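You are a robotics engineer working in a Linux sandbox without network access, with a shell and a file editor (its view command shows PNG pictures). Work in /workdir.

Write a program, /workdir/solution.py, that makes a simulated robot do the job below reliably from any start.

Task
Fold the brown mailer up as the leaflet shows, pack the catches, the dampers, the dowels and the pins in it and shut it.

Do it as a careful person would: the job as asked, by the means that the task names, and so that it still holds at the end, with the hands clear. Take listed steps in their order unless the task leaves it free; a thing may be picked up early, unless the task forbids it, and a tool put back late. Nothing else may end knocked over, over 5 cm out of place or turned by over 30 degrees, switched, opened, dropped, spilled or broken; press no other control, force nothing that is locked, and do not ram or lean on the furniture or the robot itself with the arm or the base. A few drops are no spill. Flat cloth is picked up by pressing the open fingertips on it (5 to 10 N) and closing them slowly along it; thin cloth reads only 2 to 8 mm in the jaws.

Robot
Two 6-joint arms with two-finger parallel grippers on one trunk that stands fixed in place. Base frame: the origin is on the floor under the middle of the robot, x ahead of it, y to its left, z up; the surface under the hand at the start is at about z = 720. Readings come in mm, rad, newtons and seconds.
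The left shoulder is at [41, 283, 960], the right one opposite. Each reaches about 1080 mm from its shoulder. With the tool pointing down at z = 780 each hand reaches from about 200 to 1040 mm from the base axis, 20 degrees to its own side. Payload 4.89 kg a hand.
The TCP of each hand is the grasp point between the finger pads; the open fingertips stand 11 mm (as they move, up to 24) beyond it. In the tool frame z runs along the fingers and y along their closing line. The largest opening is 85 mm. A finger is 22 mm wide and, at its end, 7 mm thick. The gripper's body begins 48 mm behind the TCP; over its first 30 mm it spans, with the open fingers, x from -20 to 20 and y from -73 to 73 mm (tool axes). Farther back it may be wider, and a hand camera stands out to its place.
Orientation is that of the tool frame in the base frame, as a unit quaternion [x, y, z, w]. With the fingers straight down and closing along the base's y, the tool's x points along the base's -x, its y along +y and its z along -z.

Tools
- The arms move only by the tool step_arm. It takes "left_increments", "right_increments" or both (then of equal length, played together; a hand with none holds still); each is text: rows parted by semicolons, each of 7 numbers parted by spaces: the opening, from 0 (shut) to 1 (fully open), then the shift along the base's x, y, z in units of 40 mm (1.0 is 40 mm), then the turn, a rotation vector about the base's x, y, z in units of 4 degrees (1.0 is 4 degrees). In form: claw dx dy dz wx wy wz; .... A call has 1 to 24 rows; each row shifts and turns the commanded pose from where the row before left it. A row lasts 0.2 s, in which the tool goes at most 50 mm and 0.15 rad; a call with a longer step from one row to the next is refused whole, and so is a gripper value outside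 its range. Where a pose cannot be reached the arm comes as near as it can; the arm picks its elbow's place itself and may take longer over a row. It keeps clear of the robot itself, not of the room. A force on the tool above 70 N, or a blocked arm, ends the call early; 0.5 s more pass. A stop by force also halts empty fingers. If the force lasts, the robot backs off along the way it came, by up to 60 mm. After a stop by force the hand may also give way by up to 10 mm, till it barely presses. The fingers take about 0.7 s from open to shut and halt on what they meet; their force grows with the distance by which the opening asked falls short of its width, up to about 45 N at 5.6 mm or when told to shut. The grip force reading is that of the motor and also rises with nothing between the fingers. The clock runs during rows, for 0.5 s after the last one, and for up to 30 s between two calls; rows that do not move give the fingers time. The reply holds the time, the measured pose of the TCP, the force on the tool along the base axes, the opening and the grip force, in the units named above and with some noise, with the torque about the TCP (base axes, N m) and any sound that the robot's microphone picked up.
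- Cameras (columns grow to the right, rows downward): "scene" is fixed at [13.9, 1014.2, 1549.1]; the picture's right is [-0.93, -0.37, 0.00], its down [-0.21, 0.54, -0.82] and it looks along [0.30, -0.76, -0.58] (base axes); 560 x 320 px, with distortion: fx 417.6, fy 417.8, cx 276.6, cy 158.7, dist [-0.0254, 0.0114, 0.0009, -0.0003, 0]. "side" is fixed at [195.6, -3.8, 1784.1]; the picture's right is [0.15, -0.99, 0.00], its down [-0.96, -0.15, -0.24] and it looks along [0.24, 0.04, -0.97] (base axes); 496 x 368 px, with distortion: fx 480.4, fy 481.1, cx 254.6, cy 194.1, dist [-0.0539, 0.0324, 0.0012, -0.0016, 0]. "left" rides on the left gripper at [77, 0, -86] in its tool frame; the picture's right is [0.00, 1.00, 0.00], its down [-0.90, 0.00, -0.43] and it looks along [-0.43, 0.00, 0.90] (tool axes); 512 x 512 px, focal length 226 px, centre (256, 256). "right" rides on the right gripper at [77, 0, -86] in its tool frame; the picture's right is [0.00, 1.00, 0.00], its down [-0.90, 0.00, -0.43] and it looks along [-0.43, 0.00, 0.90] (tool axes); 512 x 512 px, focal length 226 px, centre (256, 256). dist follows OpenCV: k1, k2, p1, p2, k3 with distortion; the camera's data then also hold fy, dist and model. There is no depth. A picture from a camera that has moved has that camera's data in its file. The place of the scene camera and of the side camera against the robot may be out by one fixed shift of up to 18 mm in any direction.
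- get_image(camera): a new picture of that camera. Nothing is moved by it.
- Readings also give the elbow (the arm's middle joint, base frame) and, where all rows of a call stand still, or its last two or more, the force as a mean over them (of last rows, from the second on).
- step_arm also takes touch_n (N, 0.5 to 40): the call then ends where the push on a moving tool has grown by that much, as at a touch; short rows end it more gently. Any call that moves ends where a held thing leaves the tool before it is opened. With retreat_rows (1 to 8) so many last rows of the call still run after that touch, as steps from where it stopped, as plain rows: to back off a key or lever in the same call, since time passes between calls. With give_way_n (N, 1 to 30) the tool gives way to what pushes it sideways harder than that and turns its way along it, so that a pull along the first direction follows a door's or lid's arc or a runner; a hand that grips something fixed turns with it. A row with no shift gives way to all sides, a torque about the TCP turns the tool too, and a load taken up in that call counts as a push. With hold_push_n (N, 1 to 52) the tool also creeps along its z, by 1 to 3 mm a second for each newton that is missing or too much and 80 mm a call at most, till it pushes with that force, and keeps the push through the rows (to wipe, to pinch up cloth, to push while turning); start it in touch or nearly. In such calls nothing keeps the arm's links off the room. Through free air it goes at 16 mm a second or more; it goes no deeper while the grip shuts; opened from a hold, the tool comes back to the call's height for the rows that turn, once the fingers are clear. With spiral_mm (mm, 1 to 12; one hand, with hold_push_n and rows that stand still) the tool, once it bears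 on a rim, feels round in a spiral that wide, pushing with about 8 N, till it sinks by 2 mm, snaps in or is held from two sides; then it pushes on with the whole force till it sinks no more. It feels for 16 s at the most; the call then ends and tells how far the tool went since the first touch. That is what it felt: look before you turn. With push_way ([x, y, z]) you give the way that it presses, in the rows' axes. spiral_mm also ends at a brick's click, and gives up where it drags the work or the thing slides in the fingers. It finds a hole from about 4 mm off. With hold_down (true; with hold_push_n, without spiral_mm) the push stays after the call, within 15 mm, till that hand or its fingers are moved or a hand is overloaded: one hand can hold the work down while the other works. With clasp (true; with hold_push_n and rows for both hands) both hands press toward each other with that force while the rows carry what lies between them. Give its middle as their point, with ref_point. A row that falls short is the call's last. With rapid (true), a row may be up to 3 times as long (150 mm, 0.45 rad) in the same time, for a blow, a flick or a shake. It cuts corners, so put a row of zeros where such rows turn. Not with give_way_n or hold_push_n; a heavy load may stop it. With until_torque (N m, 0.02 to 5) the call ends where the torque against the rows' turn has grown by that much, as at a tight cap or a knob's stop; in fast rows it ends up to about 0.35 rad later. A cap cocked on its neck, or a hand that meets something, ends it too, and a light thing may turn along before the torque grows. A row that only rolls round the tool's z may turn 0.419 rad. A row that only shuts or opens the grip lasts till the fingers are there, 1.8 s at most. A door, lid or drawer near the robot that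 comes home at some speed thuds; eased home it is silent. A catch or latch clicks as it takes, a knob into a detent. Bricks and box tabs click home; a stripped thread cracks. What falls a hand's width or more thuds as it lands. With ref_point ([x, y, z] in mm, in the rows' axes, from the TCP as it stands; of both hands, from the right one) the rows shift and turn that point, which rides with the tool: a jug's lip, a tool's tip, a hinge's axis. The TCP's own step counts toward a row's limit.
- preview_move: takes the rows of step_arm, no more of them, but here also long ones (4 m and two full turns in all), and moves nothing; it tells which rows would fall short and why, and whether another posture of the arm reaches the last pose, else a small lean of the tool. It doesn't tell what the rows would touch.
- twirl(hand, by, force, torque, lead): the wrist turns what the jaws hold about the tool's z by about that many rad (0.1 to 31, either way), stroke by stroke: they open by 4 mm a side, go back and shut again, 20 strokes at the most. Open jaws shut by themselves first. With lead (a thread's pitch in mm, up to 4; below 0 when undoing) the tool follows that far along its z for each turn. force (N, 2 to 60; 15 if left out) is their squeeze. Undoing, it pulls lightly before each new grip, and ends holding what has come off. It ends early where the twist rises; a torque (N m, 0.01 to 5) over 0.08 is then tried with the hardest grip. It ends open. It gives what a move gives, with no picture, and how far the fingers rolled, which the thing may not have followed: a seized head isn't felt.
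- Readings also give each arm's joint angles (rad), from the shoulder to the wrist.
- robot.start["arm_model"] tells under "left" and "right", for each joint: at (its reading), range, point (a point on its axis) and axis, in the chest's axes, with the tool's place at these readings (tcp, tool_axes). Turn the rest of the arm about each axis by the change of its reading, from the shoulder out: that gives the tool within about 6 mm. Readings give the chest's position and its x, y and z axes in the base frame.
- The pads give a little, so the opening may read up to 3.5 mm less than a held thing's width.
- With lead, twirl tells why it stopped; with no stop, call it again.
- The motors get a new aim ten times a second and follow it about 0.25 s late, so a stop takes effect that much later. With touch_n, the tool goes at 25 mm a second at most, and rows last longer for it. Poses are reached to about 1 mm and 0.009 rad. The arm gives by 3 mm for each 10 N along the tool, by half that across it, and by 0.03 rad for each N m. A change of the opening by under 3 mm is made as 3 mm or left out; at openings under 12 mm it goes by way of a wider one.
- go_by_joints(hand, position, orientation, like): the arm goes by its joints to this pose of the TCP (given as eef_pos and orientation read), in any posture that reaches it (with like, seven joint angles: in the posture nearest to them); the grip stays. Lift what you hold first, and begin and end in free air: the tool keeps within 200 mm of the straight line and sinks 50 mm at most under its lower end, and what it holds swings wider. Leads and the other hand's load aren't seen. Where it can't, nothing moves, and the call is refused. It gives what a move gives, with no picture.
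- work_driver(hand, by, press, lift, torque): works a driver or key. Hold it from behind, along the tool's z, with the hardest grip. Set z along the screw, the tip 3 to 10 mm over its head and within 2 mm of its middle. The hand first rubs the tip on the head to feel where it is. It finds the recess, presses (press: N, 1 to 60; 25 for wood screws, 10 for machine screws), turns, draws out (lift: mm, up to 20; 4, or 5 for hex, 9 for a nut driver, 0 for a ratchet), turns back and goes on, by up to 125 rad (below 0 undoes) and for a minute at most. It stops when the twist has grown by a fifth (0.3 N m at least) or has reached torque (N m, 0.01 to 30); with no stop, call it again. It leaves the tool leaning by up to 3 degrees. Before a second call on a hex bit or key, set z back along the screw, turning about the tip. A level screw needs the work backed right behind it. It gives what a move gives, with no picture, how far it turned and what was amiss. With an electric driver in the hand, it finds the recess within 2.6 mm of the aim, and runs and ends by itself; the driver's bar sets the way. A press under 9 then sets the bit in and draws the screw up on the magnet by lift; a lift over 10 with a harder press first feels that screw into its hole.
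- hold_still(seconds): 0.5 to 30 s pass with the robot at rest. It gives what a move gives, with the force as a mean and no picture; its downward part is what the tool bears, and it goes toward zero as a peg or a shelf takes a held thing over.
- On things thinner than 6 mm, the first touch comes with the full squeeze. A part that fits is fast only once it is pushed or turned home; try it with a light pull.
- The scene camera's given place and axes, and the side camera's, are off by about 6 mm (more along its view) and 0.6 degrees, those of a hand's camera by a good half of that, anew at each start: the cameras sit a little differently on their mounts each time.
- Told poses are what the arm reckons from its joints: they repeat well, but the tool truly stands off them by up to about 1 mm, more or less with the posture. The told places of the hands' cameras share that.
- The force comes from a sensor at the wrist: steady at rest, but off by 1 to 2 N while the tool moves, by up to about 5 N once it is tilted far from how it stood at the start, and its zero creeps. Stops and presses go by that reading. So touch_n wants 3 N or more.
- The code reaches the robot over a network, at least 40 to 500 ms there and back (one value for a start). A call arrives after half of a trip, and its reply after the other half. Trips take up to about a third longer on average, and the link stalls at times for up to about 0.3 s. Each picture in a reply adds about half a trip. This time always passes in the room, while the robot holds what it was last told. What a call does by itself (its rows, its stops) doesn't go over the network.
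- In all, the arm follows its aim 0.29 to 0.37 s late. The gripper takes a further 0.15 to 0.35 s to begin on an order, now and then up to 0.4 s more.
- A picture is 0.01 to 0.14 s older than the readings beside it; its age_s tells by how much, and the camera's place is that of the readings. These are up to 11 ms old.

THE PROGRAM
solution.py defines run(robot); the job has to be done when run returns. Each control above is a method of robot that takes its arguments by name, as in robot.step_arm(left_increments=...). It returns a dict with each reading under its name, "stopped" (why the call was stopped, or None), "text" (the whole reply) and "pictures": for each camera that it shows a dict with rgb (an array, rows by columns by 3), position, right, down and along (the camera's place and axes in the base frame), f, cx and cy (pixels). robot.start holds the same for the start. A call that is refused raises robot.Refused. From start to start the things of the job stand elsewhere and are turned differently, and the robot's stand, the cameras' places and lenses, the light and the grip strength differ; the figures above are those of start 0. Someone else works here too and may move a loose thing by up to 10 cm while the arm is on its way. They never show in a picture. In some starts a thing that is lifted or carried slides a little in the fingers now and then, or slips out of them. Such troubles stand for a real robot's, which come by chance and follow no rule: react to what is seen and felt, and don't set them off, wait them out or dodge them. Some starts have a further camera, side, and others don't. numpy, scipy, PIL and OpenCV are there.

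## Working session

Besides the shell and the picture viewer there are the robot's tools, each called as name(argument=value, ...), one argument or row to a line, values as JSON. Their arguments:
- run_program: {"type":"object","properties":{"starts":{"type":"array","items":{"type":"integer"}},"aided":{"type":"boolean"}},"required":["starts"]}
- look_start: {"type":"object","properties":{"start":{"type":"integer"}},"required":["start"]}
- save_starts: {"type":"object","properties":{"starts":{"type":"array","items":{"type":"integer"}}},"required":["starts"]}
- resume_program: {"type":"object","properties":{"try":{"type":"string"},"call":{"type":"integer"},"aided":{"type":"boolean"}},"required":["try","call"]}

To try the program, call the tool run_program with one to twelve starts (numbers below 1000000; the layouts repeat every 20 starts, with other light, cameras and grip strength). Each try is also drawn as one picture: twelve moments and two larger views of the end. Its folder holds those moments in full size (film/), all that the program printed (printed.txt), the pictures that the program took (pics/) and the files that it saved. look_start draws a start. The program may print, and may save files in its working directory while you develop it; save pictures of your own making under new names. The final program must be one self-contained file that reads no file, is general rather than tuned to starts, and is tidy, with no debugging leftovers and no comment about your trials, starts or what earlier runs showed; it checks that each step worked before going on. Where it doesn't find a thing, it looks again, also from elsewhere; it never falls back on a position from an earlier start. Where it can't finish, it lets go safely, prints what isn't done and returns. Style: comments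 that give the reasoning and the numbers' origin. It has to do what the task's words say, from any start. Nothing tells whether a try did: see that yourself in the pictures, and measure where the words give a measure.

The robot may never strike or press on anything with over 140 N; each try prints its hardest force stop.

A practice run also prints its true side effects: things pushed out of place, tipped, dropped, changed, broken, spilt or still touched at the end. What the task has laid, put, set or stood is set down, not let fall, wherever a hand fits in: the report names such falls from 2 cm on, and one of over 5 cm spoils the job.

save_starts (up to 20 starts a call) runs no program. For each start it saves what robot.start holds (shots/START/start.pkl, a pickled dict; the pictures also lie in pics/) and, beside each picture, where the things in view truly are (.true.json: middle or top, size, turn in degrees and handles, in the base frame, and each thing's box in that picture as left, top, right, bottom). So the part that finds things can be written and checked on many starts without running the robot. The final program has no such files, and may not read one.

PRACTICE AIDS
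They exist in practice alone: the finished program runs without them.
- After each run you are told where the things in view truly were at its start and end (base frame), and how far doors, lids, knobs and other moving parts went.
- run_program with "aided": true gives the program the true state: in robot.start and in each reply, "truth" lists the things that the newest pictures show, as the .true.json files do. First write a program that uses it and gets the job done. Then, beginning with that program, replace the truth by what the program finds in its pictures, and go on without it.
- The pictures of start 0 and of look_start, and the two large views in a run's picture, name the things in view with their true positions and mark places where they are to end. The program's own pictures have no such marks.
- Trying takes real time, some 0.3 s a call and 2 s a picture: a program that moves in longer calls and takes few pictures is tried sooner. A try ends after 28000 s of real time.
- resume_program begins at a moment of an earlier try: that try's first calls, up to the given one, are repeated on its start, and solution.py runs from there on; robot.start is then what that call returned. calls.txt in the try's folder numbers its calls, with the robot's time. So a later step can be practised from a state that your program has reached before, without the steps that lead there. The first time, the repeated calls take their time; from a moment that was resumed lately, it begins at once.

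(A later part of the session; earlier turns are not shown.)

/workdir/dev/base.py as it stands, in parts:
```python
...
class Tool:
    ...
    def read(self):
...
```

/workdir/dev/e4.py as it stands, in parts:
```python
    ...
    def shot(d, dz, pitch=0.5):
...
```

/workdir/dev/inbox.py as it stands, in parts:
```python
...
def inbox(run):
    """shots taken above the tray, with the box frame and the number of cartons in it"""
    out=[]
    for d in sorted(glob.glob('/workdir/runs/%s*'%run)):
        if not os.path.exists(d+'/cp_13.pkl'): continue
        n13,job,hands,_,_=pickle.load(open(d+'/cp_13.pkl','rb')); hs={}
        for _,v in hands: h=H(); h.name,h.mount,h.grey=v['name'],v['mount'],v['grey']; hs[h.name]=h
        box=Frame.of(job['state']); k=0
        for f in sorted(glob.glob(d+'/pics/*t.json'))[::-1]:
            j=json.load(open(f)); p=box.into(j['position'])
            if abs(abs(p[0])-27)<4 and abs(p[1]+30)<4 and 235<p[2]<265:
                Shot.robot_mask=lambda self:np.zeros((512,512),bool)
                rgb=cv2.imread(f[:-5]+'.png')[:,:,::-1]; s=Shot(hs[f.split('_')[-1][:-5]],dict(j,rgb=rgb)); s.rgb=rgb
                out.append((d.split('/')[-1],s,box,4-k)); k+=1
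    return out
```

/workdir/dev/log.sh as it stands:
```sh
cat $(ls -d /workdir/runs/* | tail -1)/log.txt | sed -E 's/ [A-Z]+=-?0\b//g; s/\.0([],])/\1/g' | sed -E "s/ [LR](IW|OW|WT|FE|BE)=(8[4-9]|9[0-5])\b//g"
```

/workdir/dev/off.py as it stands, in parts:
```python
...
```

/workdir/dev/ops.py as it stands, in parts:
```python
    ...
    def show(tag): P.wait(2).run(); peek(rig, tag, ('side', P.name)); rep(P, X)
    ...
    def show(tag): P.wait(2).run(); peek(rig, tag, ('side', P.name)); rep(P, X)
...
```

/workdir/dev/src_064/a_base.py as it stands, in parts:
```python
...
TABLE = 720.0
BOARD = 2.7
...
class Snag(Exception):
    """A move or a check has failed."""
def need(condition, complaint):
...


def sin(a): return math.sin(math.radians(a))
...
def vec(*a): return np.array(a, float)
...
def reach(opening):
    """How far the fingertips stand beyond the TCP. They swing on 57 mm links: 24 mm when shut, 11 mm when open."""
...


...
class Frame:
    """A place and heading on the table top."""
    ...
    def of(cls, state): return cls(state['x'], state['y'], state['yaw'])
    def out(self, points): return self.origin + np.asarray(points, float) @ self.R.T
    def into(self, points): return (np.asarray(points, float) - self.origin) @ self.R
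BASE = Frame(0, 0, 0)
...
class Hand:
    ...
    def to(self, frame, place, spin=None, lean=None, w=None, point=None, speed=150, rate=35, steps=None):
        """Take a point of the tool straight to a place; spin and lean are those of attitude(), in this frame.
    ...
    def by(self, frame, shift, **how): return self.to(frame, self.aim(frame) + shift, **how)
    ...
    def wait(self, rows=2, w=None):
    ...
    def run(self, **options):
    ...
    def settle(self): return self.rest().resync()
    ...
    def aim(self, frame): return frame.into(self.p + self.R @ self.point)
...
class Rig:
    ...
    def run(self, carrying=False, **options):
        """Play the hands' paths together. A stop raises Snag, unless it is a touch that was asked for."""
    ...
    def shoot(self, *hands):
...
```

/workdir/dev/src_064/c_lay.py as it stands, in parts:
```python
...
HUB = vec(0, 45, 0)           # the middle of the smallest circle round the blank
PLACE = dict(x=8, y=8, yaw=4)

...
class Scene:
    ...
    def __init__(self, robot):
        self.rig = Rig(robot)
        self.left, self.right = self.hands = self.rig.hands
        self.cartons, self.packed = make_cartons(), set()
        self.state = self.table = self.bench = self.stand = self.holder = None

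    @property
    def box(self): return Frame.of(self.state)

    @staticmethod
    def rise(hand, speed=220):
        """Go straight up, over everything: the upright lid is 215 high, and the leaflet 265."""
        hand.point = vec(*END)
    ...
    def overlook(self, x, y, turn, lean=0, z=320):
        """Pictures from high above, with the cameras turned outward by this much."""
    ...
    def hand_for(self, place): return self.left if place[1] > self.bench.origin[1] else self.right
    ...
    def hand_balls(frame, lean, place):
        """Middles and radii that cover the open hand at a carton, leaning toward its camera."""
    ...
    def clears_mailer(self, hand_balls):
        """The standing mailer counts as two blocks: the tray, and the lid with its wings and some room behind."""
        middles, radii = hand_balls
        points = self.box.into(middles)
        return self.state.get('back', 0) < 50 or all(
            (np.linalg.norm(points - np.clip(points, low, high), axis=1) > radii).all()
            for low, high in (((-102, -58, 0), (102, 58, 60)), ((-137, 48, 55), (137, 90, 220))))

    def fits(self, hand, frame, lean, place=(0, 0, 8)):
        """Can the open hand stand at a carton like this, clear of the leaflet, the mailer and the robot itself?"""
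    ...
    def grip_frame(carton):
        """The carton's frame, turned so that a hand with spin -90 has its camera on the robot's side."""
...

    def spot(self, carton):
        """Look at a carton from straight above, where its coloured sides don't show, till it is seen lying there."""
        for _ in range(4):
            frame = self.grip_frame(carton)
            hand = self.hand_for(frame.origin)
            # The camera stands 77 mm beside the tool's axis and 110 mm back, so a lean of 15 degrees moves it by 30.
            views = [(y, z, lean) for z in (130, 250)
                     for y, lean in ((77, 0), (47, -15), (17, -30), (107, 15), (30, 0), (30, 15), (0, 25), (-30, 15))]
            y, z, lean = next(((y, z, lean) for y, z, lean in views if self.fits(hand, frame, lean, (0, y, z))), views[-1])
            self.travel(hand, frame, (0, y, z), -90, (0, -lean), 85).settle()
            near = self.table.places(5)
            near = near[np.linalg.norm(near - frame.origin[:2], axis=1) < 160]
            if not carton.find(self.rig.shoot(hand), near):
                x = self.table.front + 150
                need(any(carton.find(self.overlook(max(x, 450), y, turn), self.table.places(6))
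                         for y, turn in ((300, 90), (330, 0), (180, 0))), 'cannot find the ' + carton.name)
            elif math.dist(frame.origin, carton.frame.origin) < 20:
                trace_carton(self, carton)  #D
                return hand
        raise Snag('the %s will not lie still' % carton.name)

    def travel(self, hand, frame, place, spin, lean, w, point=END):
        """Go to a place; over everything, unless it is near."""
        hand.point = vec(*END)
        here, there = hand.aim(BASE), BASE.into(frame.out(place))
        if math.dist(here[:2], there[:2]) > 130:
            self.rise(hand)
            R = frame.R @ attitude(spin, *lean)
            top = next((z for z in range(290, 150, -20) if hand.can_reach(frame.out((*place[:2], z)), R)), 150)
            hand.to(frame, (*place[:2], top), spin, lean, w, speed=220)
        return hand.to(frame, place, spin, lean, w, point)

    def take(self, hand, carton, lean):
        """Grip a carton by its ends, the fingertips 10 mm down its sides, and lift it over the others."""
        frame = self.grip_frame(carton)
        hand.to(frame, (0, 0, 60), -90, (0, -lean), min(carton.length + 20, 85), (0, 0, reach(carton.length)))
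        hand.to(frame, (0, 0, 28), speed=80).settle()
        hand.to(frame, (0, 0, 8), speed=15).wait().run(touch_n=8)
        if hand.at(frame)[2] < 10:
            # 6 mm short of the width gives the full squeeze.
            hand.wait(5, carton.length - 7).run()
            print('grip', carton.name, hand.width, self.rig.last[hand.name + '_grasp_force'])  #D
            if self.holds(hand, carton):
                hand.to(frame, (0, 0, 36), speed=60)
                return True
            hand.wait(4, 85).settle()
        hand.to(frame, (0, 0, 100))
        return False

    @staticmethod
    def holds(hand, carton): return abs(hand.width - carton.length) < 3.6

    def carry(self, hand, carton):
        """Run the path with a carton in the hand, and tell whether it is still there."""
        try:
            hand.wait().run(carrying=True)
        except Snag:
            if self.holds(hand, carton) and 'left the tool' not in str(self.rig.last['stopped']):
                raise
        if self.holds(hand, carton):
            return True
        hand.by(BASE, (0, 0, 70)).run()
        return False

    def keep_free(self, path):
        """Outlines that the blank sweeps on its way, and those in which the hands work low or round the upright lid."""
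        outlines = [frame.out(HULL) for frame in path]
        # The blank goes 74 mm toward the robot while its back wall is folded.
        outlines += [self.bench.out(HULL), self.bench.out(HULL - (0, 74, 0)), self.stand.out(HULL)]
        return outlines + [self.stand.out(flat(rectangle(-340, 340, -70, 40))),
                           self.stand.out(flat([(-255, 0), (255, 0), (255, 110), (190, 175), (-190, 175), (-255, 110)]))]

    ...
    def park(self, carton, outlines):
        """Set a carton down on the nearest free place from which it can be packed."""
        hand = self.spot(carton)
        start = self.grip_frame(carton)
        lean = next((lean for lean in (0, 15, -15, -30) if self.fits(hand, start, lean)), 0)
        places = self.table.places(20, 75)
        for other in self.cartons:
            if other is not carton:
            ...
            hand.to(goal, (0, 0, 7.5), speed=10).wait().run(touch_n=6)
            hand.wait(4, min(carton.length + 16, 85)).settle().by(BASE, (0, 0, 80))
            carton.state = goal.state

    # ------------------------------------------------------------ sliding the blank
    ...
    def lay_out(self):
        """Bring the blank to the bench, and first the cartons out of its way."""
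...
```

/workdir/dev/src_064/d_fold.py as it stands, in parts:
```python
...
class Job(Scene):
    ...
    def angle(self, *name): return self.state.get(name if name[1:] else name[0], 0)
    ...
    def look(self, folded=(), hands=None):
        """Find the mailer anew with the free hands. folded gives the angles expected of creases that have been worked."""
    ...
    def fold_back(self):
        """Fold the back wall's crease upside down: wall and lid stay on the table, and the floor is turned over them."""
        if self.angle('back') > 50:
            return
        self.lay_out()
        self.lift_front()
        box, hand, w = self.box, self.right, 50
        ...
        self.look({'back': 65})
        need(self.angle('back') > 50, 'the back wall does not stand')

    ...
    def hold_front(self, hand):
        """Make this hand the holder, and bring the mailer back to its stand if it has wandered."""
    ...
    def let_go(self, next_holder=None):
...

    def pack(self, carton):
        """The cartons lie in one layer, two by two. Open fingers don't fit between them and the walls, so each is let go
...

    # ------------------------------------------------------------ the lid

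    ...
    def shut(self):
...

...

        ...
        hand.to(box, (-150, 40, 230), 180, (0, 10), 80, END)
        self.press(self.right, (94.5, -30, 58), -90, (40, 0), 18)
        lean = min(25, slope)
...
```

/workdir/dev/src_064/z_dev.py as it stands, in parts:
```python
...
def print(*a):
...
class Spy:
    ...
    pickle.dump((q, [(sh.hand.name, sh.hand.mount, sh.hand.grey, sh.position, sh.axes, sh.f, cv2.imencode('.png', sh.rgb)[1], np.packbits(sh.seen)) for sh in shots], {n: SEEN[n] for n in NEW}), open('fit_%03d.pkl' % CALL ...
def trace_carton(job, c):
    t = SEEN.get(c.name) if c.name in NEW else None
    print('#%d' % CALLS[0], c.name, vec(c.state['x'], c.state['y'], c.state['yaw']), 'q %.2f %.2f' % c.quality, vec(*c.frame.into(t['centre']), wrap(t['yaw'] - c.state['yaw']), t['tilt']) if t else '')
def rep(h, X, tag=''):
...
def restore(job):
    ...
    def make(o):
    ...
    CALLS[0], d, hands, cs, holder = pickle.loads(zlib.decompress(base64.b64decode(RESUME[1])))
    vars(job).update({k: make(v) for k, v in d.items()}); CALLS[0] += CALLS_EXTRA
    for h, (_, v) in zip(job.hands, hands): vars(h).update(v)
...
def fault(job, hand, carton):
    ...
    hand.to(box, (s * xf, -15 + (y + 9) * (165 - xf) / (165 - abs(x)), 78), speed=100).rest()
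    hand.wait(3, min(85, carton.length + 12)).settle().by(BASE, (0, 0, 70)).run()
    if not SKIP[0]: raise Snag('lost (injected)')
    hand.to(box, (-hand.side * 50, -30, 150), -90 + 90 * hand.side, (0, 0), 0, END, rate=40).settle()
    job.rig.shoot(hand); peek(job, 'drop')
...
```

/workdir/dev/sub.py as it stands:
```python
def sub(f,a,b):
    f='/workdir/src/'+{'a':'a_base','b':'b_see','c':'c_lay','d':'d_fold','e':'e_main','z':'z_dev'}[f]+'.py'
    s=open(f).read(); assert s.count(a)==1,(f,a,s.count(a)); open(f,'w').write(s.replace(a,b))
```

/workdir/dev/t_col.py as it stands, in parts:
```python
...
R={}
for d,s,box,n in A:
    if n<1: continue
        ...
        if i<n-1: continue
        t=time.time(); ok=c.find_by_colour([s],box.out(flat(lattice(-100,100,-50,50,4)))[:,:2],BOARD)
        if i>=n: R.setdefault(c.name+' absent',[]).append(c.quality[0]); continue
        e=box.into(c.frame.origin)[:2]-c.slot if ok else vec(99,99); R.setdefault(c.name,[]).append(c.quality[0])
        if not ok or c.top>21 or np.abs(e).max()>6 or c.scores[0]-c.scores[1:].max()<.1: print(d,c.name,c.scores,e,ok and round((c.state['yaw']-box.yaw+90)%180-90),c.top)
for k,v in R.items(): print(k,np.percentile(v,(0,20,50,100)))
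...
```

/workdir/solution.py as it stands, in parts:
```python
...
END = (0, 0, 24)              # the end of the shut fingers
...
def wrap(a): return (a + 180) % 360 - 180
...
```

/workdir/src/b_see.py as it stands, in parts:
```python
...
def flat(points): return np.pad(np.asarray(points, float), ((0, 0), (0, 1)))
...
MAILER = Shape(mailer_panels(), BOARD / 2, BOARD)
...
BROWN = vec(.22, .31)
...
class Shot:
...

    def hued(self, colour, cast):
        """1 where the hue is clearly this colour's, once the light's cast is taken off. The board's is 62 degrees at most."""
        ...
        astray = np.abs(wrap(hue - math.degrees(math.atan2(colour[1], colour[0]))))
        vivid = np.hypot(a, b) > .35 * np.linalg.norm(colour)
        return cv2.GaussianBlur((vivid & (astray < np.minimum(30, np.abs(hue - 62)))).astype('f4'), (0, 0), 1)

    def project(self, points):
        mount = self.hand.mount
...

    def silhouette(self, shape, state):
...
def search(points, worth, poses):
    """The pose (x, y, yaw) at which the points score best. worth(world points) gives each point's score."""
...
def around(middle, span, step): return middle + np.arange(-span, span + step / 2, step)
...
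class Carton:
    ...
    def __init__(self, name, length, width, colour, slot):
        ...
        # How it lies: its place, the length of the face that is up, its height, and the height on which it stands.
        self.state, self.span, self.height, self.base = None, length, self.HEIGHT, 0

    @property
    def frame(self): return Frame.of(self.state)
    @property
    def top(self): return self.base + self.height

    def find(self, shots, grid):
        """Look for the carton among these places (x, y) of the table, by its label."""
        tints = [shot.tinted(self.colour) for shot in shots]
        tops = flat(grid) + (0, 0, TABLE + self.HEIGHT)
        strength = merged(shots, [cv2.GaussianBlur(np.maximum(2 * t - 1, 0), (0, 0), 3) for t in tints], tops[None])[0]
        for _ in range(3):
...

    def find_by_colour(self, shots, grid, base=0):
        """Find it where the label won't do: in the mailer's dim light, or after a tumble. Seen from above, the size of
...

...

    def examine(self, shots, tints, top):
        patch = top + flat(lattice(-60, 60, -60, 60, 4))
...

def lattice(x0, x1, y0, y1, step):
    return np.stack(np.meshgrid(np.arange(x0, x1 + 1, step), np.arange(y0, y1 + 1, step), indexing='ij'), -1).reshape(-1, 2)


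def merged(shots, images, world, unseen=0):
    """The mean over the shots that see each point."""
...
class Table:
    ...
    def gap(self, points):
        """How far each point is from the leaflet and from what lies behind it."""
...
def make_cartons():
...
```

```bash
cd /workdir; python3 - <<'E'
exec(open('/workdir/dev/sub.py').read())
s=open('src/b_see.py').read()
a=s.index('    def find_by_colour(self'); b=s.index('    def examine(')
s=s[:a]+s[b:]
a=s.index('\n\ndef lattice(')
s=s[:a]+'''
    def find_by_colour(self, shots, grid, mailer, base=0):
        """Find it where the label won't do: in the mailer's dim, brown light, or after a tumble. Seen from above, the size
        of its coloured patch tells which face is up. base is the height on which it lies."""
        masks = [shot.hued(self.colour, shot.silhouette(MAILER, mailer)[..., None] * BROWN / 2) for shot in shots]
        tops = flat(grid) + (0, 0, TABLE + base + self.HEIGHT)
        x, y, _ = tops[merged(shots, [cv2.GaussianBlur(mask, (0, 0), 6) for mask in masks], tops[None])[0].argmax()]
        inner, row = lattice(-3, 3, -1, 1, 1) / (3, 1), np.linspace(-.8, .8, 5)
        outer = vec(*[(u, s) for u in row for s in (-1, 1)], *[(s, v) for v in row for s in (-1, 1)])

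        def worth(world):
            values = merged(shots, masks, world, .3)
            return values[:, :len(inner)].mean(1, keepdims=True) - values[:, len(inner):].mean(1, keepdims=True)

        def match(span, breadth, height):
            half = vec(span, breadth) / 2
            probes = flat(np.vstack([inner * (half - 2), outer * (half + 3)])) + (0, 0, base + height)
            at = search(probes, worth, (around(x, 42, 3), around(y, 42, 3), range(0, 180, 10)))[1]
            return search(probes, worth, (around(at['x'], 4, 1), around(at['y'], 4, 1), around(at['yaw'], 8, 2)))

        length, width, height = self.length, self.width, self.HEIGHT
        faces = (length, self.STRIPE * width, height), (length, width, height), (length, height, width), (width, height, length)
        scores, states = zip(*(match(*face) for face in faces))
        # With a coloured side showing next to it the stripe looks broader, so it gets the benefit of the doubt.
        k = np.argmax(scores + vec(.15, 0, 0, 0))
        self.quality = scores[k], -k; self.scores = vec(*scores)  #D
        if scores[k] < .35:
            return False
        (self.span, _, self.height), self.base, frame = faces[k], base, Frame.of(states[k])

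        def likelihood(middle):
            # The label is the bright side of the stripe. If a neighbour makes both bright, the expected side wins.
            light = merged(shots, [shot.light for shot in shots], middle + flat(inner * (20, 8)) @ frame.R.T + (0, 0, self.top))
            return light.mean() - .02 * math.dist(middle, self.frame.origin)

        shift = (1 - self.STRIPE) / 2 * width * (k == 0)
        self.state = Frame(*max(frame.out([(0, -shift, 0), (0, shift, 0)]), key=likelihood)[:2], frame.yaw).state
        return True
'''+s[a:]
open('src/b_see.py','w').write(s)
sub('b','''    def top(self): return self.base + self.height
''','''    def top(self): return self.base + self.height

    @property
    def grip(self):
        """The height for the fingertips: 10 mm down its sides, but in the mailer with the knuckles over the walls."""
        return max(self.top - 10, 13.5 if self.base else 0)
''')
sub('b','''self.state, self.span, self.height, self.base = None, length, self.HEIGHT, 0
''','''self.state, self.span, self.height, self.base = None, length, self.HEIGHT, 0
        self.reseated = False
''')
s=open('src/c_lay.py').read()
a=s.index('    def spot(self'); b=s.index('    def travel(')
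s=s[:a]+'''    def base_at(self, carton):
        """What a carton at its place would lie on: the table, the mailer's floor or the top of a side wall."""
        x, y, _ = np.abs(self.box.into(carton.frame.origin))
        return 0 if not self.stands or x > 104 or y > 56 else BOARD if x < 85 else WALL

    def hover(self, carton):
        """Bring a hand's camera straight above a carton, where its coloured sides don't show."""
        frame, box = self.grip_frame(carton), self.box
        # The camera stands 77 mm beside the tool's axis and 110 mm back, so a lean of 15 degrees moves it by 30.
        if self.base_at(carton):
            hand = min(self.hands, key=lambda hand: math.hypot(*hand.aim(box)[:2]))
            place = box.into(frame.origin)[0] - hand.side * 77, -30, 130
            return self.travel(hand, box, place, -90 + 90 * hand.side, (0, 0), 0).settle()
        hand = self.hand_for(frame.origin)
        views = [(y, z, lean) for z in (130, 250)
                 for y, lean in ((77, 0), (47, -15), (17, -30), (107, 15), (30, 0), (30, 15), (0, 25), (-30, 15))]
        y, z, lean = next(((y, z, lean) for y, z, lean in views if self.fits(hand, frame, lean, (0, y, z))), views[-1])
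        return self.travel(hand, frame, (0, y, z), -90, (0, -lean), 85).settle()

    def spot(self, carton):
        """Look at a carton, and from farther off if it has gone, till it is seen lying where it was thought to be."""
        def seen(shots, places, base=0):
            return not base and carton.find(shots, places) or carton.find_by_colour(shots, places, self.state, base)

        places = self.table.places(5)
        places = places[self.table.gap(flat(places) + BASE.origin) > 0]
        for _ in range(5):
            before, base, hand = carton.frame.origin, self.base_at(carton), self.hover(carton)
            if not seen(self.rig.shoot(hand), places[np.linalg.norm(places - before[:2], axis=1) < 160], base):
                x = max(self.table.front + 150, 450)
                need(any(seen(self.overlook(x, y, turn), places) for y, turn in ((300, 90), (330, 0), (180, 0))),
                     'cannot find the ' + carton.name)
            elif math.dist(before, carton.frame.origin) < 20 and base == self.base_at(carton):
                trace_carton(self, carton)  #D
                return hand
            trace_carton(self, carton, 'rough')  #D
        raise Snag('the %s will not lie still' % carton.name)

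'''+s[b:]
a=s.index('    def take(self'); b=s.index('    def keep_free(')
s=s[:a]+'''    def take(self, hand, carton, lean):
        """Grip a carton by its ends, and lift it over the others. Wherever it could meet something, the hand feels its way."""
        frame, z = self.grip_frame(carton), carton.grip
        above = max(z + 20, WALL + 12 if carton.base else 0)
        hand.to(frame, (0, 0, above + 32), -90, (0, -lean), min(carton.span + 20, 85), (0, 0, reach(carton.span)))
        hand.to(frame, (0, 0, above), speed=80).settle()
        hand.to(frame, (0, 0, z), speed=15).wait().run(touch_n=8)
        if hand.at(frame)[2] < z + 2:
            # 6 mm short of the width gives the full squeeze.
            hand.wait(5, carton.span - 7).run()
            print('grip', carton.name, hand.width, self.rig.last[hand.name + '_grasp_force'])  #D
            if self.holds(hand, carton):
                hand.to(frame, (0, 0, z + 28), speed=60)
                return True
            hand.wait(4, min(carton.span + 20, 85)).settle()
        hand.to(frame, (0, 0, above + 72))
        return False

    @staticmethod
    def holds(hand, carton): return abs(hand.width - carton.span) < 3.6

    def carry(self, hand, carton):
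        """Run the path with a carton in the hand, and tell whether it is still there. A lost one is expected below."""
        try:
            hand.wait().run(carrying=True)
        except Snag:
            if self.holds(hand, carton) and 'left the tool' not in str(self.rig.last['stopped']):
                raise
        carton.state = Frame(*hand.at(BASE)[:2], hand.angles[0] + 90).state
        if self.holds(hand, carton):
            return True
        hand.by(BASE, (0, 0, 70)).run()
        return False

'''+s[b:]
open('src/c_lay.py','w').write(s)
sub('c','''.by(BASE, (0, 0, 80))
            carton.state = goal.state
''','''.by(BASE, (0, 0, 80))
''')
sub('c','''        self.cartons, self.packed = make_cartons(), set()
''','''        self.cartons = make_cartons()
''')
sub('c','''    def box(self): return Frame.of(self.state)
''','''    def box(self): return Frame.of(self.state)

    @property
    def stands(self): return bool(self.state) and self.state.get('back', 0) > 50
''')
sub('c',"return self.state.get('back', 0) < 50 or all(","return not self.stands or all(")
sub('c','''PLACE = dict(''','''WALL = 58                     # the height of the finished walls
PLACE = dict(''')
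sub('d',"""        if self.angle('back') > 50:
            return
        self.lay_out()""","""        if self.stands:
            return
        self.lay_out()""")
sub('d',"need(self.angle('back') > 50, ","need(self.stands, ")
sub('d',"""        if self.angle('back') > 50:
            self.look({'front': 88""","""        if self.stands:
            self.look({'front': 88""")
sub('d',"(94.5, -30, 58)","(94.5, -30, WALL)")
s=open('src/d_fold.py').read()
a=s.index('    def pack(self'); b=s.index('    # ------------------------------------------------------------ the lid')
s=s[:a]+'''    def put_in(self, hand, carton):
        """The cartons lie in one layer, two by two. Open fingers don't fit between them and the walls, so each is let go
        with the fingertips just over its neighbours, 8 mm above the floor."""
        box, (x, y) = self.box, carton.slot
        u, v, z = hand.aim(box)
        if not carton.base:
            # Low over the table, and round the wings, which reach out to 133.
            s = math.copysign(1, u)
            if v > 0:
                hand.to(box, (s * max(abs(u), 235), v, z)).to(box, (s * 230, 0, z), -90, (0, -15))
            if v > 0 or abs(u) > 165:
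                hand.to(box, (s * 165, -15, z), -90, (0, -15))
        hand.by(box, (0, 0, WALL + 20 - z), speed=100).to(box, (x, y - 6, WALL + 20), -90, (0, -15), speed=235)
        if fault(self, hand, carton): return  #D
        need(self.carry(hand.to(box, (x, y, 50), speed=60), carton), 'lost the ' + carton.name)
        hand.to(box, (x, y, 19.5), speed=20).wait().run(touch_n=6)
        rep(hand, box, 'put')  #D
        hand.wait(4, carton.length + 4).settle().by(box, (0, -20, 80))

    def lay_flat(self, hand, carton):
        """Set a carton that stands on an end or a side down beside the mailer, tilted so far that it settles flat."""
        box, x, z = self.box, hand.side * 230, WALL + carton.height
        hand.by(box, (0, 0, z - hand.aim(box)[2]), speed=100).to(box, (x, 0, z), -90, (0, -15))
        need(self.carry(hand.to(box, (x, 0, 70), lean=(0, 45)).to(box, (x, 0, 50), speed=60), carton), 'lost the ' + carton.name)
        hand.to(box, (x, 0, 16), speed=20).wait().run(touch_n=4)
        hand.wait(4, min(carton.span + 20, 85)).settle().by(box, (0, 0, 80))

    def pack(self, carton):
        """Bring a carton to its slot, from wherever and however it lies, and see it there."""
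        if self.holder:
            self.let_go()
        for _ in range(5):
            hand, box = self.spot(carton), self.box
            x, y, _ = box.into(carton.frame.origin)
            lies_flat, inside = carton.height == carton.HEIGHT, carton.base == BOARD
            seated = lies_flat and np.abs(vec(x, y) - carton.slot).max() < 9 and abs(sin(carton.frame.yaw - box.yaw)) < .25
            # One that the fingers can't get at may stay as it is, if it is lower than the lid.
            if inside and (seated or carton.reseated and carton.top < 45):
                if carton.name in NEW: print(box.into(SEEN[carton.name]['centre']) - (*carton.slot, 0), SEEN[carton.name]['tilt'])  #D
                hand.to(box, (hand.side * 230, -30, 190), -90, speed=220, rate=40)
                return
            approach = (self.hand_balls(self.grip_frame(carton), 15, (0, 0, carton.grip + z)) for z in (0, 52))
            if carton.base or all(map(self.clears_mailer, approach)):
                carton.reseated = inside
                self.look(hands=[hand.other])
                need(self.take(hand, carton, 15), 'did not get hold of the ' + carton.name)
                (self.put_in if lies_flat else self.lay_flat)(hand, carton)
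            else:
                # It has come to lie by the mailer, which then makes room.
                self.rise(hand).run()
                self.stand = Frame(*box.out((-math.copysign(80, x), 0, 0))[:2], -90)
                self.hold_front(hand.other)
                self.let_go()
        raise Snag('the %s do not come to their place' % carton.name)

'''+s[b:]
open('src/d_fold.py','w').write(s)
sub('z','def trace_carton(job, c):','def trace_carton(job, c, tag=""):')
sub('z',"print('#%d' % CALLS[0], c.name, vec(","print('#%d' % CALLS[0], tag + c.name, 'top %g' % c.top, vec(")
sub('z',"""    hand.wait(3, min(85, carton.length + 12)).settle().by(BASE, (0, 0, 70)).run()
    if not SKIP[0]: raise Snag('lost (injected)')
""","""    hand.wait(3, min(85, carton.length + 12)).settle()
    if not SKIP[0]: need(job.carry(hand, carton), 'lost (injected)')
""")
sub('z',"vars(job).update({k: make(v) for k, v in d.items()})","vars(job).update({k: make(v) for k, v in d.items() if k != 'packed'})")
E
sed -i 's/,BOARD)/,st,BOARD)/; s/for d,s,box,n in A:/for d,s,box,n,st in A:/; s/        t=time.time();/        c.state=Frame(*box.out((*c.slot,0))[:2],0).state; t=time.time();/; s/c.scores\[0\]-c.scores\[1:\].max()<.1/c.scores[0]-c.scores[1:].max()<0/' dev/t_col.py; sed -i "s/s,box,4-k))/s,box,4-k,job['state']))/" dev/inbox.py; python3 dev/t_col.py
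```

```text
064_start58 dampers [0.51 0.22 0.31 0.36] [ 8.57 -0.97] -2 20.7
062_start24 dampers [0.49 0.2  0.26 0.31] [20.83 -0.96] -1 20.7
062_start36 pins [0.2  0.18 0.16 0.22] [99. 99.] False 18
062_start36 dowels [0.12 0.05 0.1  0.1 ] [99. 99.] False 18
062_start36 dampers [0.12 0.1  0.1  0.1 ] [99. 99.] False 18
062_start37 dowels [0.65 0.35 0.66 0.56] [ 0.53 -6.2 ] -10 20.7
pins [0.2  0.88 0.94 0.99]
dowels [0.12 0.73 0.78 0.88]
pins absent [0.08 0.1  0.16 0.33]
dampers [0.12 0.55 0.67 0.87]
dowels absent [0.06 0.11 0.12 0.19]
catches [0.73 0.77 0.81 0.92]
dampers absent [0.11 0.12 0.12 0.12]
0.21129488945007324
```

```bash
cd /workdir; cat > dev/t_col2.py <<'E'
exec(open('/workdir/dev/inbox.py').read())
A=inbox('064_start58')+inbox('062_start24')+inbox('062_start36')+inbox('062_start37')
T=[]
for d,s,box,n,st in A:
    if (d[-2:],n) in (('58',2),('24',2),('36',4),('37',3)):
        c=make_cartons()[n-1]; m=s.hued(c.colour,s.silhouette(MAILER,st)[...,None]*BROWN/2)
        T.append(np.vstack([np.clip(s.rgb[40:330,130:390,::-1]*1.5,0,255),np.dstack([m[40:330,130:390]*255]*3)]))
cv2.imwrite('/tmp/v.png',np.hstack(T))
E
rm -f /tmp/v.png; python3 dev/t_col2.py
```

```text
[ WARN:0@0.790] global loadsave.cpp:1063 imwrite_ Unsupported depth image for selected encoder is fallbacked to CV_8U.
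```

View /tmp/v.png

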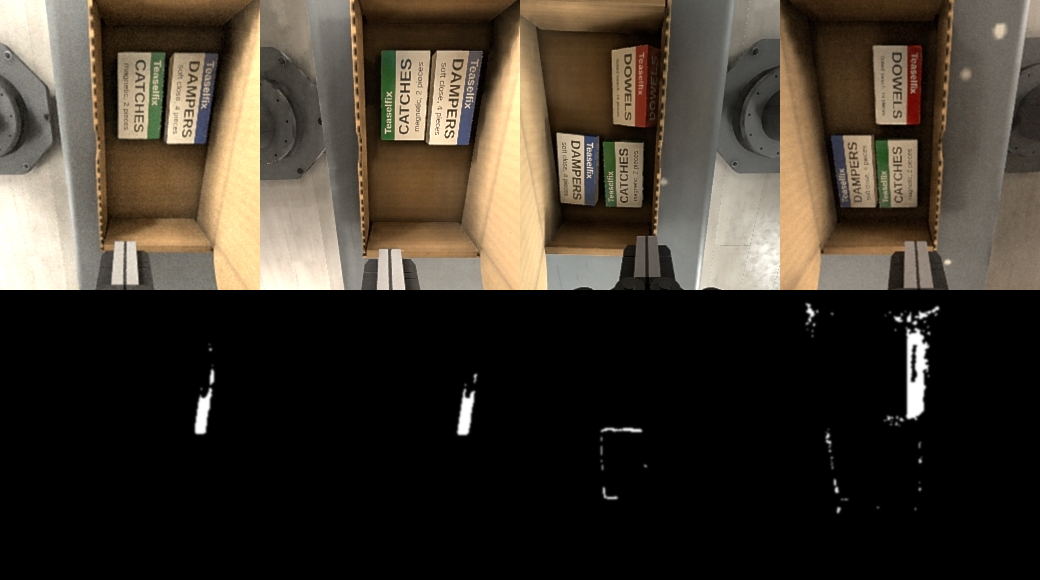

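```bash
cd /workdir; python3 - <<'E'
exec(open('/workdir/dev/sub.py').read())
sub('b','''        vivid = np.hypot(a, b) > .35 * np.linalg.norm(colour)
''','''        # Print pales a stripe to a quarter of its tint, and deep shadows have no hue to speak of.
        vivid = (np.hypot(a, b) > .2 * np.linalg.norm(colour)) & (np.hypot(a, b) + self.light > -1.2)
''')
E
sed -i 's/np.abs(e).max()>6/np.abs(e).max()>4.5/' dev/t_col.py; python3 dev/t_col.py; rm -f /tmp/v.png; python3 dev/t_col2.py 2>/dev/null
```

```text
062_start24 dampers [0.59 0.22 0.33 0.42] [10.83 -1.11] -1 20.7
062_start36 pins [0.03 0.03 0.03 0.03] [99. 99.] False 18
062_start36 dowels [0.12 0.1  0.1  0.1 ] [99. 99.] False 18
062_start36 dampers [0.28 0.1  0.17 0.2 ] [99. 99.] False 18
pins [0.03 0.97 0.98 0.99]
dowels [0.12 0.83 0.94 0.97]
pins absent [0.   0.01 0.02 0.13]
dampers [0.28 0.7  0.87 0.98]
dowels absent [0.01 0.11 0.12 0.12]
catches [0.86 0.89 0.92 0.99]
dampers absent [0.01 0.1  0.12 0.35]
0.36577439308166504
```

```bash
cd /workdir; python3 - <<'E'
exec(open('/workdir/dev/sub.py').read())
s=open('src/b_see.py').read()
a=s.index('    def hued(self'); b=s.index('    def project(')
s=s[:a]+'''    def hued(self, colour, mailer):
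        """1 where the hue is clearly this colour's; that of the board is 62 degrees at most.

        In the mailer the light is dim and brown, and a printed stripe keeps only a quarter of its tint."""
        inside = self.silhouette(MAILER, mailer)
        a, b = cv2.split(cv2.GaussianBlur(self.colour, (0, 0), .8) - inside[..., None] * BROWN / 2)
        hue, tint = np.degrees(np.arctan2(b, a)), np.hypot(a, b)
        astray = np.abs(wrap(hue - math.degrees(math.atan2(colour[1], colour[0]))))
        vivid = (tint > (.5 - .3 * inside) * np.linalg.norm(colour)) & (tint + self.light > -1.2)      # not deep shadow
        return cv2.GaussianBlur((vivid & (astray < np.minimum(30, np.abs(hue - 62)))).astype('f4'), (0, 0), 1)

'''+s[b:]
open('src/b_see.py','w').write(s)
sub('b','shot.hued(self.colour, shot.silhouette(MAILER, mailer)[..., None] * BROWN / 2)','shot.hued(self.colour, mailer)')
E
sed -i 's/lattice(-100,100,-50,50,4)/lattice(-190,190,-85,150,5)/' dev/t_col.py; python3 dev/t_col.py; python3 src/mk.py from 064_start41 9 to 13; echo "FAULT.update(catches=105, dampers=80, dowels=85, pins=115)" >> solution.py
```

```text
062_start22 dampers [0.56 0.22 0.28 0.35] [24.43 -3.57] -3 20.7
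062_start24 dampers [0.58 0.22 0.34 0.42] [21.87 -1.73] -1 20.7
062_start36 pins [0.03 0.03 0.03 0.03] [99. 99.] False 18
062_start36 dowels [0.09 0.08 0.07 0.  ] [99. 99.] False 18
062_start36 dampers [0.28 0.1  0.17 0.2 ] [99. 99.] False 18
pins [0.03 0.97 0.98 0.99]
dowels [0.09 0.83 0.94 0.97]
pins absent [0.   0.01 0.02 0.12]
dampers [0.28 0.7  0.87 0.98]
dowels absent [0.   0.01 0.09 0.11]
catches [0.86 0.89 0.92 0.99]
dampers absent [0.01 0.08 0.1  0.34]
0.20975351333618164
resume 064_start41 call 157
```

```bash
cd /workdir; python3 - <<'E'
exec(open('/workdir/dev/sub.py').read())
sub('b','''            values = merged(shots, masks, world, .3)
            return values[:, :len(inner)].mean(1, keepdims=True) - values[:, len(inner):].mean(1, keepdims=True)
''','''            # Print may blot out half of the stripe; of equal matches the one nearest to the expected place then wins.
            values, off = merged(shots, masks, world, .3), np.linalg.norm((world.mean(1) - self.frame.origin)[:, :2], axis=1)
            return (values[:, :len(inner)].mean(1) - values[:, len(inner):].mean(1) - .006 * np.minimum(off, 30))[:, None]
''')
sub('b','if scores[k] < .35','if scores[k] < .25')
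E
python3 dev/t_col.py; python3 src/mk.py from 064_start41 9 to 13; echo "FAULT.update(catches=105, dampers=80, dowels=85, pins=115)" >> solution.py
```

```text
062_start36 pins [-0. -0. -0. -0.] [99. 99.] False 18
062_start36 dowels [-0.09 -0.1  -0.11 -0.18] [99. 99.] False 18
062_start36 dampers [ 0.1  -0.08 -0.01  0.02] [99. 99.] False 18
pins [-0.    0.87  0.89  0.93]
dowels [-0.09  0.74  0.84  0.9 ]
pins absent [-0.18 -0.16 -0.06  0.07]
dampers [0.1  0.63 0.8  0.91]
dowels absent [-0.18 -0.15 -0.09 -0.  ]
catches [0.76 0.82 0.83 0.9 ]
dampers absent [-0.17 -0.1  -0.08  0.16]
0.24893498420715332
resume 064_start41 call 157
```

resume_program(
  try="064_start41",
  call=157,
  aided=true,
)

```text
start 41: the program ran to its end; ended at 868 s after 209 calls; force stops 0; side effects: dampers was let fall 2 cm into its place; dowels was let fall 3 cm into its place; picture: runs/067_start41/film.png
truly, at the start (base frame, mm): brown mailer middle [507.0, -3.0, 721.0], turned -88.0 degrees; catches middle [620.0, 397.0, 729.0], turned 134.0 degrees; brown mailer inside top [511.0, -3.0, 723.0], turned -88.0 degrees; dampers middle [739.0, 194.0, 729.0], turned -147.0 degrees; dowels middle [759.0, -211.0, 729.0], turned 106.0 degrees; pins middle [666.0, -372.0, 729.0], turned 55.0 degrees; brown mailer right inner wall middle [512.0, -190.0, 721.0], turned to 0.0 degrees (shut 90.0, open 0.0); brown mailer right back ear middle [591.0, -119.0, 721.0], turned to 0.0 degrees (shut 90.0, open 0.0); brown mailer right wall top middle [512.0, -159.0, 721.0], turned to 0.0 degrees (shut 90.0, open 0.0); brown mailer right lid wing middle [672.0, -105.0, 721.0], turned to 0.0 degrees (shut 90.0, open 0.0); mailer leaflet middle [919.0, 98.0, 853.0],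 turned -84.0 degrees; brown mailer left lid wing middle [666.0, 109.0, 721.0], turned to 0.0 degrees (shut 90.0, open 0.0); brown mailer right outer wall middle [511.0, -129.0, 721.0], turned to -0.0 degrees (shut 90.0, open 0.0); brown mailer left back ear middle [584.0, 118.0, 721.0], turned to 0.0 degrees (shut 90.0, open 0.0); brown mailer right front ear middle [430.0, -123.0, 721.0], turned to -0.0 degrees (shut 90.0, open 0.0); brown mailer left inner wall middle [501.0, 184.0, 721.0], turned to 0.0 degrees (shut 90.0, open 0.0)
truly, at the end (base frame, mm): brown mailer middle [490.0, -75.0, 721.0], turned -90.0 degrees; catches middle [473.0, -41.0, 732.0], turned -90.0 degrees; brown mailer inside top [494.0, -75.0, 723.0], turned -90.0 degrees; dampers middle [501.0, -2.0, 771.0], turned -97.0 degrees; dowels middle [469.0, -152.0, 751.0], turned -95.0 degrees; pins middle [666.0, -372.0, 729.0], turned 55.0 degrees; brown mailer tuck flap middle [547.0, -74.0, 905.0], turned to -1.1 degrees (shut 90.0, open 0.0); brown mailer right lid wing middle [546.0, -181.0, 830.0], turned to 0.1 degrees (shut 90.0, open 0.0); brown mailer left lid wing middle [545.0, 33.0, 830.0], turned to 0.1 degrees (shut 90.0, open 0.0); brown mailer lid middle [545.0, -74.0, 829.0], turned to -0.5 degrees (shut 90.0, open 0.0); brown mailer right wall top middle [490.0, -170.0, 777.0], turned to 87.6 degrees (shut 90.0, open 0.0); brown mailer right inner wall middle [490.0, -166.0, 750.0], turned to 91.6 degrees (shut 90.0, open 0.0); brown mailer right outer wall middle [490.0, -173.0, 749.0], turned to 89.5 degrees (shut 90.0, open 0.0); brown mailer right front ear middle [460.0, -170.0, 747.0], turned to 89.5 degrees (shut 90.0, open 0.0); brown mailer left wall top middle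 [490.0, 21.0, 776.0], turned to 92.3 degrees (shut 90.0, open 0.0); brown mailer right back ear middle [521.0, -170.0, 748.0], turned to 89.5 degrees (shut 90.0, open 0.0)
truly, parts that move: brown mailer right inner wall turns from 90 (shut) to 0 (open) degrees: 0 at the start, 0 to 91.6 on the way, 91.6 at the end; brown mailer right back ear turns from 90 (shut) to 0 (open) degrees: 0 at the start, 0 to 89.5 on the way, 89.5 at the end; brown mailer right wall top turns from 90 (shut) to 0 (open) degrees: 0 at the start, 0 to 87.6 on the way, 87.6 at the end; brown mailer right lid wing turns from 90 (shut) to 0 (open) degrees: 0 at the start, 0 to 0.1 on the way, 0.1 at the end; brown mailer left lid wing turns from 90 (shut) to 0 (open) degrees: 0 at the start, 0 to 0.2 on the way, 0.1 at the end; brown mailer right outer wall turns from 90 (shut) to 0 (open) degrees: -0 at the start, -0 to 89.5 on the way, 89.5 at the end; brown mailer left back ear turns from 90 (shut) to 0 (open) degrees: 0 at the start, 0 to 89.5 on the way, 89.5 at the end; brown mailer right front ear turns from 90 (shut) to 0 (open) degrees: -0 at the start, -0 to 89.5 on the way, 89.5 at the end
```

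```bash
cd /workdir; sh src/log.sh 067 v | cut -c1-150 | grep -v " look "
```

```text
--- 067_start41
== 9 packing the catches at call 158
#165 catches top 18 [620.4 397.2 134.2] q 0.83 0.94 [0.2 0.4 9 -0.2 0 ]
grip catches 66 21.8
packing the catches: lost (injected)
SNAG
#179 snag [-0.9 0.6 0 ] LFE90
#188 roughcatches top 18 [471 157 88] q 0.79 -1.00 [2.1 -1.9 9 -179 180 ]
#190 catches top 18 [471 158 90] q 0.94 -1.00 [1 -2 9 179 180]
  r front wall [0.1 -0.1 1.1] F [-1 -1 3] 2.8
#203 catches top 18 [472 158 90] q 0.97 -1.00 [1 -1 9 179 180]
grip catches 66 22.0
  l put [0.4 -0.1 0.1] F [-0 -0 -0] 66.0
#213 catches top 20.7 [471 -40 90] q 0.97 -1.00 [-1 -1 12 -180 180]
[0.3 0.8 12 ] 180
== 10 packing the dampers at call 213
#216 dampers top 18 [736.9 194.8 -146.9] q 0.89 0.94 [-1.4 1.8 9 -0.1 0 ]
grip dampers 70 22.2
packing the dampers: lost (injected)
SNAG
#231 snag [-0.8 0.6 0.4] 
#241 dampers top 20.7 [510.8 3.4 70 ] q 0.63 0.00 [-8.8 8.3 51 -165 44 ]
NOTE #245 ["r19 (left hand): touchs line, as far along as the tool got"]
packing the dampers: did not get hold of the dampers
SNAG
#251 snag [-0.5 0.6 0.5] 
#261 dampers top 20.7 [512 3.9 68 ] q 0.69 0.00 [-9.9 8.9 51 -165 44 ]
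[-40.2 -13 51 ] 44
== 11 packing the dowels at call 261
#263 dowels top 18 [758.8 -210.4 106.4] q 0.92 0.93 [-0.7 -0 9 -0.4 0 ]
grip dowels 55.2 20.3
packing the dowels: lost (injected)
SNAG
#278 snag [-0.2 0.6 -0.2] RFE90
#288 dowels top 58.7 [468 -153 0] q 0.96 -3.00 [1 1 31 98 90]
NOTE #293 ["r8 (right hand): touchs line, as far along as the tool got"]
packing the dowels: did not get hold of the dowels
SNAG
#299 snag [-0.2 0.8 -0.2] 
#309 dowels top 58.7 [468 -153 0] q 1.00 -3.00 [1 1 31 -95 90]
NOTE #314 ["r9 (right hand): touchs line, as far along as the tool got"]
packing the dowels: did not get hold of the dowels
SNAG
#320 snag [-0.3 0.9 -0.2] 
#330 dowels top 58.7 [468 -153 0] q 1.00 -3.00 [1 1 31 -95 90]
NOTE #335 ["r9 (right hand): touchs line, as far along as the tool got"]
packing the dowels: did not get hold of the dowels
SNAG
#341 snag [-0.3 0.8 -0.3] 
#351 dowels top 58.7 [468 -153 0] q 1.00 -3.00 [1 1 31 -95 90]
NOTE #356 ["r9 (right hand): touchs line, as far along as the tool got"]
packing the dowels: did not get hold of the dowels
SNAG
#362 snag [-0.5 0.5 -0.3] 
Not done: packing the dowels, packing the pins, folding the wings and the flap, shutting the lid
```

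```bash
cd /workdir; python3 - <<'E'
exec(open('/workdir/dev/sub.py').read())
sub('b','''        self.reseated = False
''','''        self.tries = 0            # at gripping it inside the mailer
''')
sub('d','''    def pack(self, carton):''','''    def topple(self, hand, x, y):
        """Stroke inward over a side wall, down to the height of two cartons: that lays down one that stands or leans there."""
        box, s, y = self.box, math.copysign(1, x), np.clip(y, -36, 24)
        hand.to(box, (s * 135, y, 130), -90, (0, -15), 0, END).settle().to(box, (s * 135, y, WALL + 6), speed=80).run()
        hand.to(box, (s * 84, y, WALL + 5), speed=25).to(box, (s * 80, y, WALL - 1), speed=10)
        hand.to(box, (s * 40, y, 44), speed=15).wait().run(touch_n=20).by(box, (0, 0, 80))

    def pack(self, carton):''')
sub('d','''        for _ in range(5):
            hand, box = self.spot''','''        for _ in range(6):
            hand, box = self.spot''')
sub('d','carton.reseated and carton.top < 45','carton.tries > 1 and carton.top < 45')
sub('d','''                carton.reseated = inside
                self.look(hands=[hand.other])
                need(self.take(hand, carton, 15), 'did not get hold of the ' + carton.name)
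                (self.put_in if lies_flat else self.lay_flat)(hand, carton)
''','''                carton.tries += inside
                self.look(hands=[hand.other])
                if self.take(hand, carton, 15):
                    (self.put_in if lies_flat else self.lay_flat)(hand, carton)
                elif carton.base:
                    self.topple(hand, x, y)
''')
sub('z',"print('#%d' % CALLS[0], tag + c.name, 'top %g' % c.top, vec(c.state['x'], c.state['y'], c.state['yaw']),","print('#%d' % CALLS[0], tag + c.name, 'top %g' % c.top, job.box.into(c.frame.origin)[:2].round(), round(wrap(c.state['yaw'] - job.box.yaw)),")
E
python3 src/mk.py from 064_start41 9 to 13; echo "FAULT.update(catches=112, dampers=80, dowels=85, pins=115)" >> solution.py
```

```text
resume 064_start41 call 157
```

resume_program(
  try="064_start41",
  call=157,
  aided=true,
)

```text
start 41: the program ran to its end; ended at 1458 s after 419 calls; force stops 0; side effects: dowels was let fall 4 cm into its place; picture: runs/068_start41/film.png
truly, at the start (base frame, mm): brown mailer middle [507.0, -3.0, 721.0], turned -88.0 degrees; catches middle [620.0, 397.0, 729.0], turned 134.0 degrees; brown mailer inside top [511.0, -3.0, 723.0], turned -88.0 degrees; dampers middle [739.0, 194.0, 729.0], turned -147.0 degrees; dowels middle [759.0, -211.0, 729.0], turned 106.0 degrees; pins middle [666.0, -372.0, 729.0], turned 55.0 degrees; brown mailer right inner wall middle [512.0, -190.0, 721.0], turned to 0.0 degrees (shut 90.0, open 0.0); brown mailer right back ear middle [591.0, -119.0, 721.0], turned to 0.0 degrees (shut 90.0, open 0.0); brown mailer right wall top middle [512.0, -159.0, 721.0], turned to 0.0 degrees (shut 90.0, open 0.0); brown mailer right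 lid wing middle [672.0, -105.0, 721.0], turned to 0.0 degrees (shut 90.0, open 0.0); mailer leaflet middle [919.0, 98.0, 853.0], turned -84.0 degrees; brown mailer left lid wing middle [666.0, 109.0, 721.0], turned to 0.0 degrees (shut 90.0, open 0.0); brown mailer right outer wall middle [511.0, -129.0, 721.0], turned to -0.0 degrees (shut 90.0, open 0.0); brown mailer left back ear middle [584.0, 118.0, 721.0], turned to 0.0 degrees (shut 90.0, open 0.0); brown mailer right front ear middle [430.0, -123.0, 721.0], turned to -0.0 degrees (shut 90.0, open 0.0); brown mailer left inner wall middle [501.0, 184.0, 721.0], turned to 0.0 degrees (shut 90.0, open 0.0)
truly, at the end (base frame, mm): brown mailer middle [507.0, -81.0, 721.0], turned -91.0 degrees; catches middle [488.0, -46.0, 732.0], turned -90.0 degrees; brown mailer inside top [511.0, -81.0, 723.0], turned -91.0 degrees; dampers middle [530.0, -48.0, 732.0], turned 90.0 degrees; dowels middle [483.0, -160.0, 751.0], turned 91.0 degrees; pins middle [666.0, -372.0, 729.0], turned 55.0 degrees; brown mailer tuck flap middle [565.0, -81.0, 905.0], turned to -1.0 degrees (shut 90.0, open 0.0); brown mailer right lid wing middle [561.0, -188.0, 830.0], turned to 0.1 degrees (shut 90.0, open 0.0); brown mailer left lid wing middle [565.0, 26.0, 830.0], turned to -1.3 degrees (shut 90.0, open 0.0); brown mailer lid middle [563.0, -81.0, 829.0], turned to -0.9 degrees (shut 90.0, open 0.0); brown mailer right wall top middle [505.0, -176.0, 777.0], turned to 87.7 degrees (shut 90.0, open 0.0); brown mailer right inner wall middle [506.0, -172.0, 750.0], turned to 91.6 degrees (shut 90.0, open 0.0); brown mailer right front ear middle [475.0, -175.0, 747.0], turned to 89.5 degrees (shut 90.0, open 0.0); brown mailer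 right outer wall middle [505.0, -179.0, 749.0], turned to 89.5 degrees (shut 90.0, open 0.0); brown mailer left wall top middle [508.0, 15.0, 776.0], turned to 92.2 degrees (shut 90.0, open 0.0); brown mailer right back ear middle [536.0, -176.0, 748.0], turned to 89.5 degrees (shut 90.0, open 0.0)
truly, parts that move: brown mailer right inner wall turns from 90 (shut) to 0 (open) degrees: 0 at the start, 0 to 91.7 on the way, 91.6 at the end; brown mailer right back ear turns from 90 (shut) to 0 (open) degrees: 0 at the start, 0 to 89.5 on the way, 89.5 at the end; brown mailer right wall top turns from 90 (shut) to 0 (open) degrees: 0 at the start, 0 to 88.3 on the way, 87.7 at the end; brown mailer right lid wing turns from 90 (shut) to 0 (open) degrees: 0 at the start, 0 to 0.1 on the way, 0.1 at the end; brown mailer left lid wing turns from 90 (shut) to 0 (open) degrees: 0 at the start, -1.7 to 0.2 on the way, -1.3 at the end; brown mailer right outer wall turns from 90 (shut) to 0 (open) degrees: -0 at the start, -0 to 89.5 on the way, 89.5 at the end; brown mailer left back ear turns from 90 (shut) to 0 (open) degrees: 0 at the start, 0 to 89.5 on the way, 89.5 at the end; brown mailer right front ear turns from 90 (shut) to 0 (open) degrees: -0 at the start, -0 to 89.5 on the way, 89.5 at the end
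```

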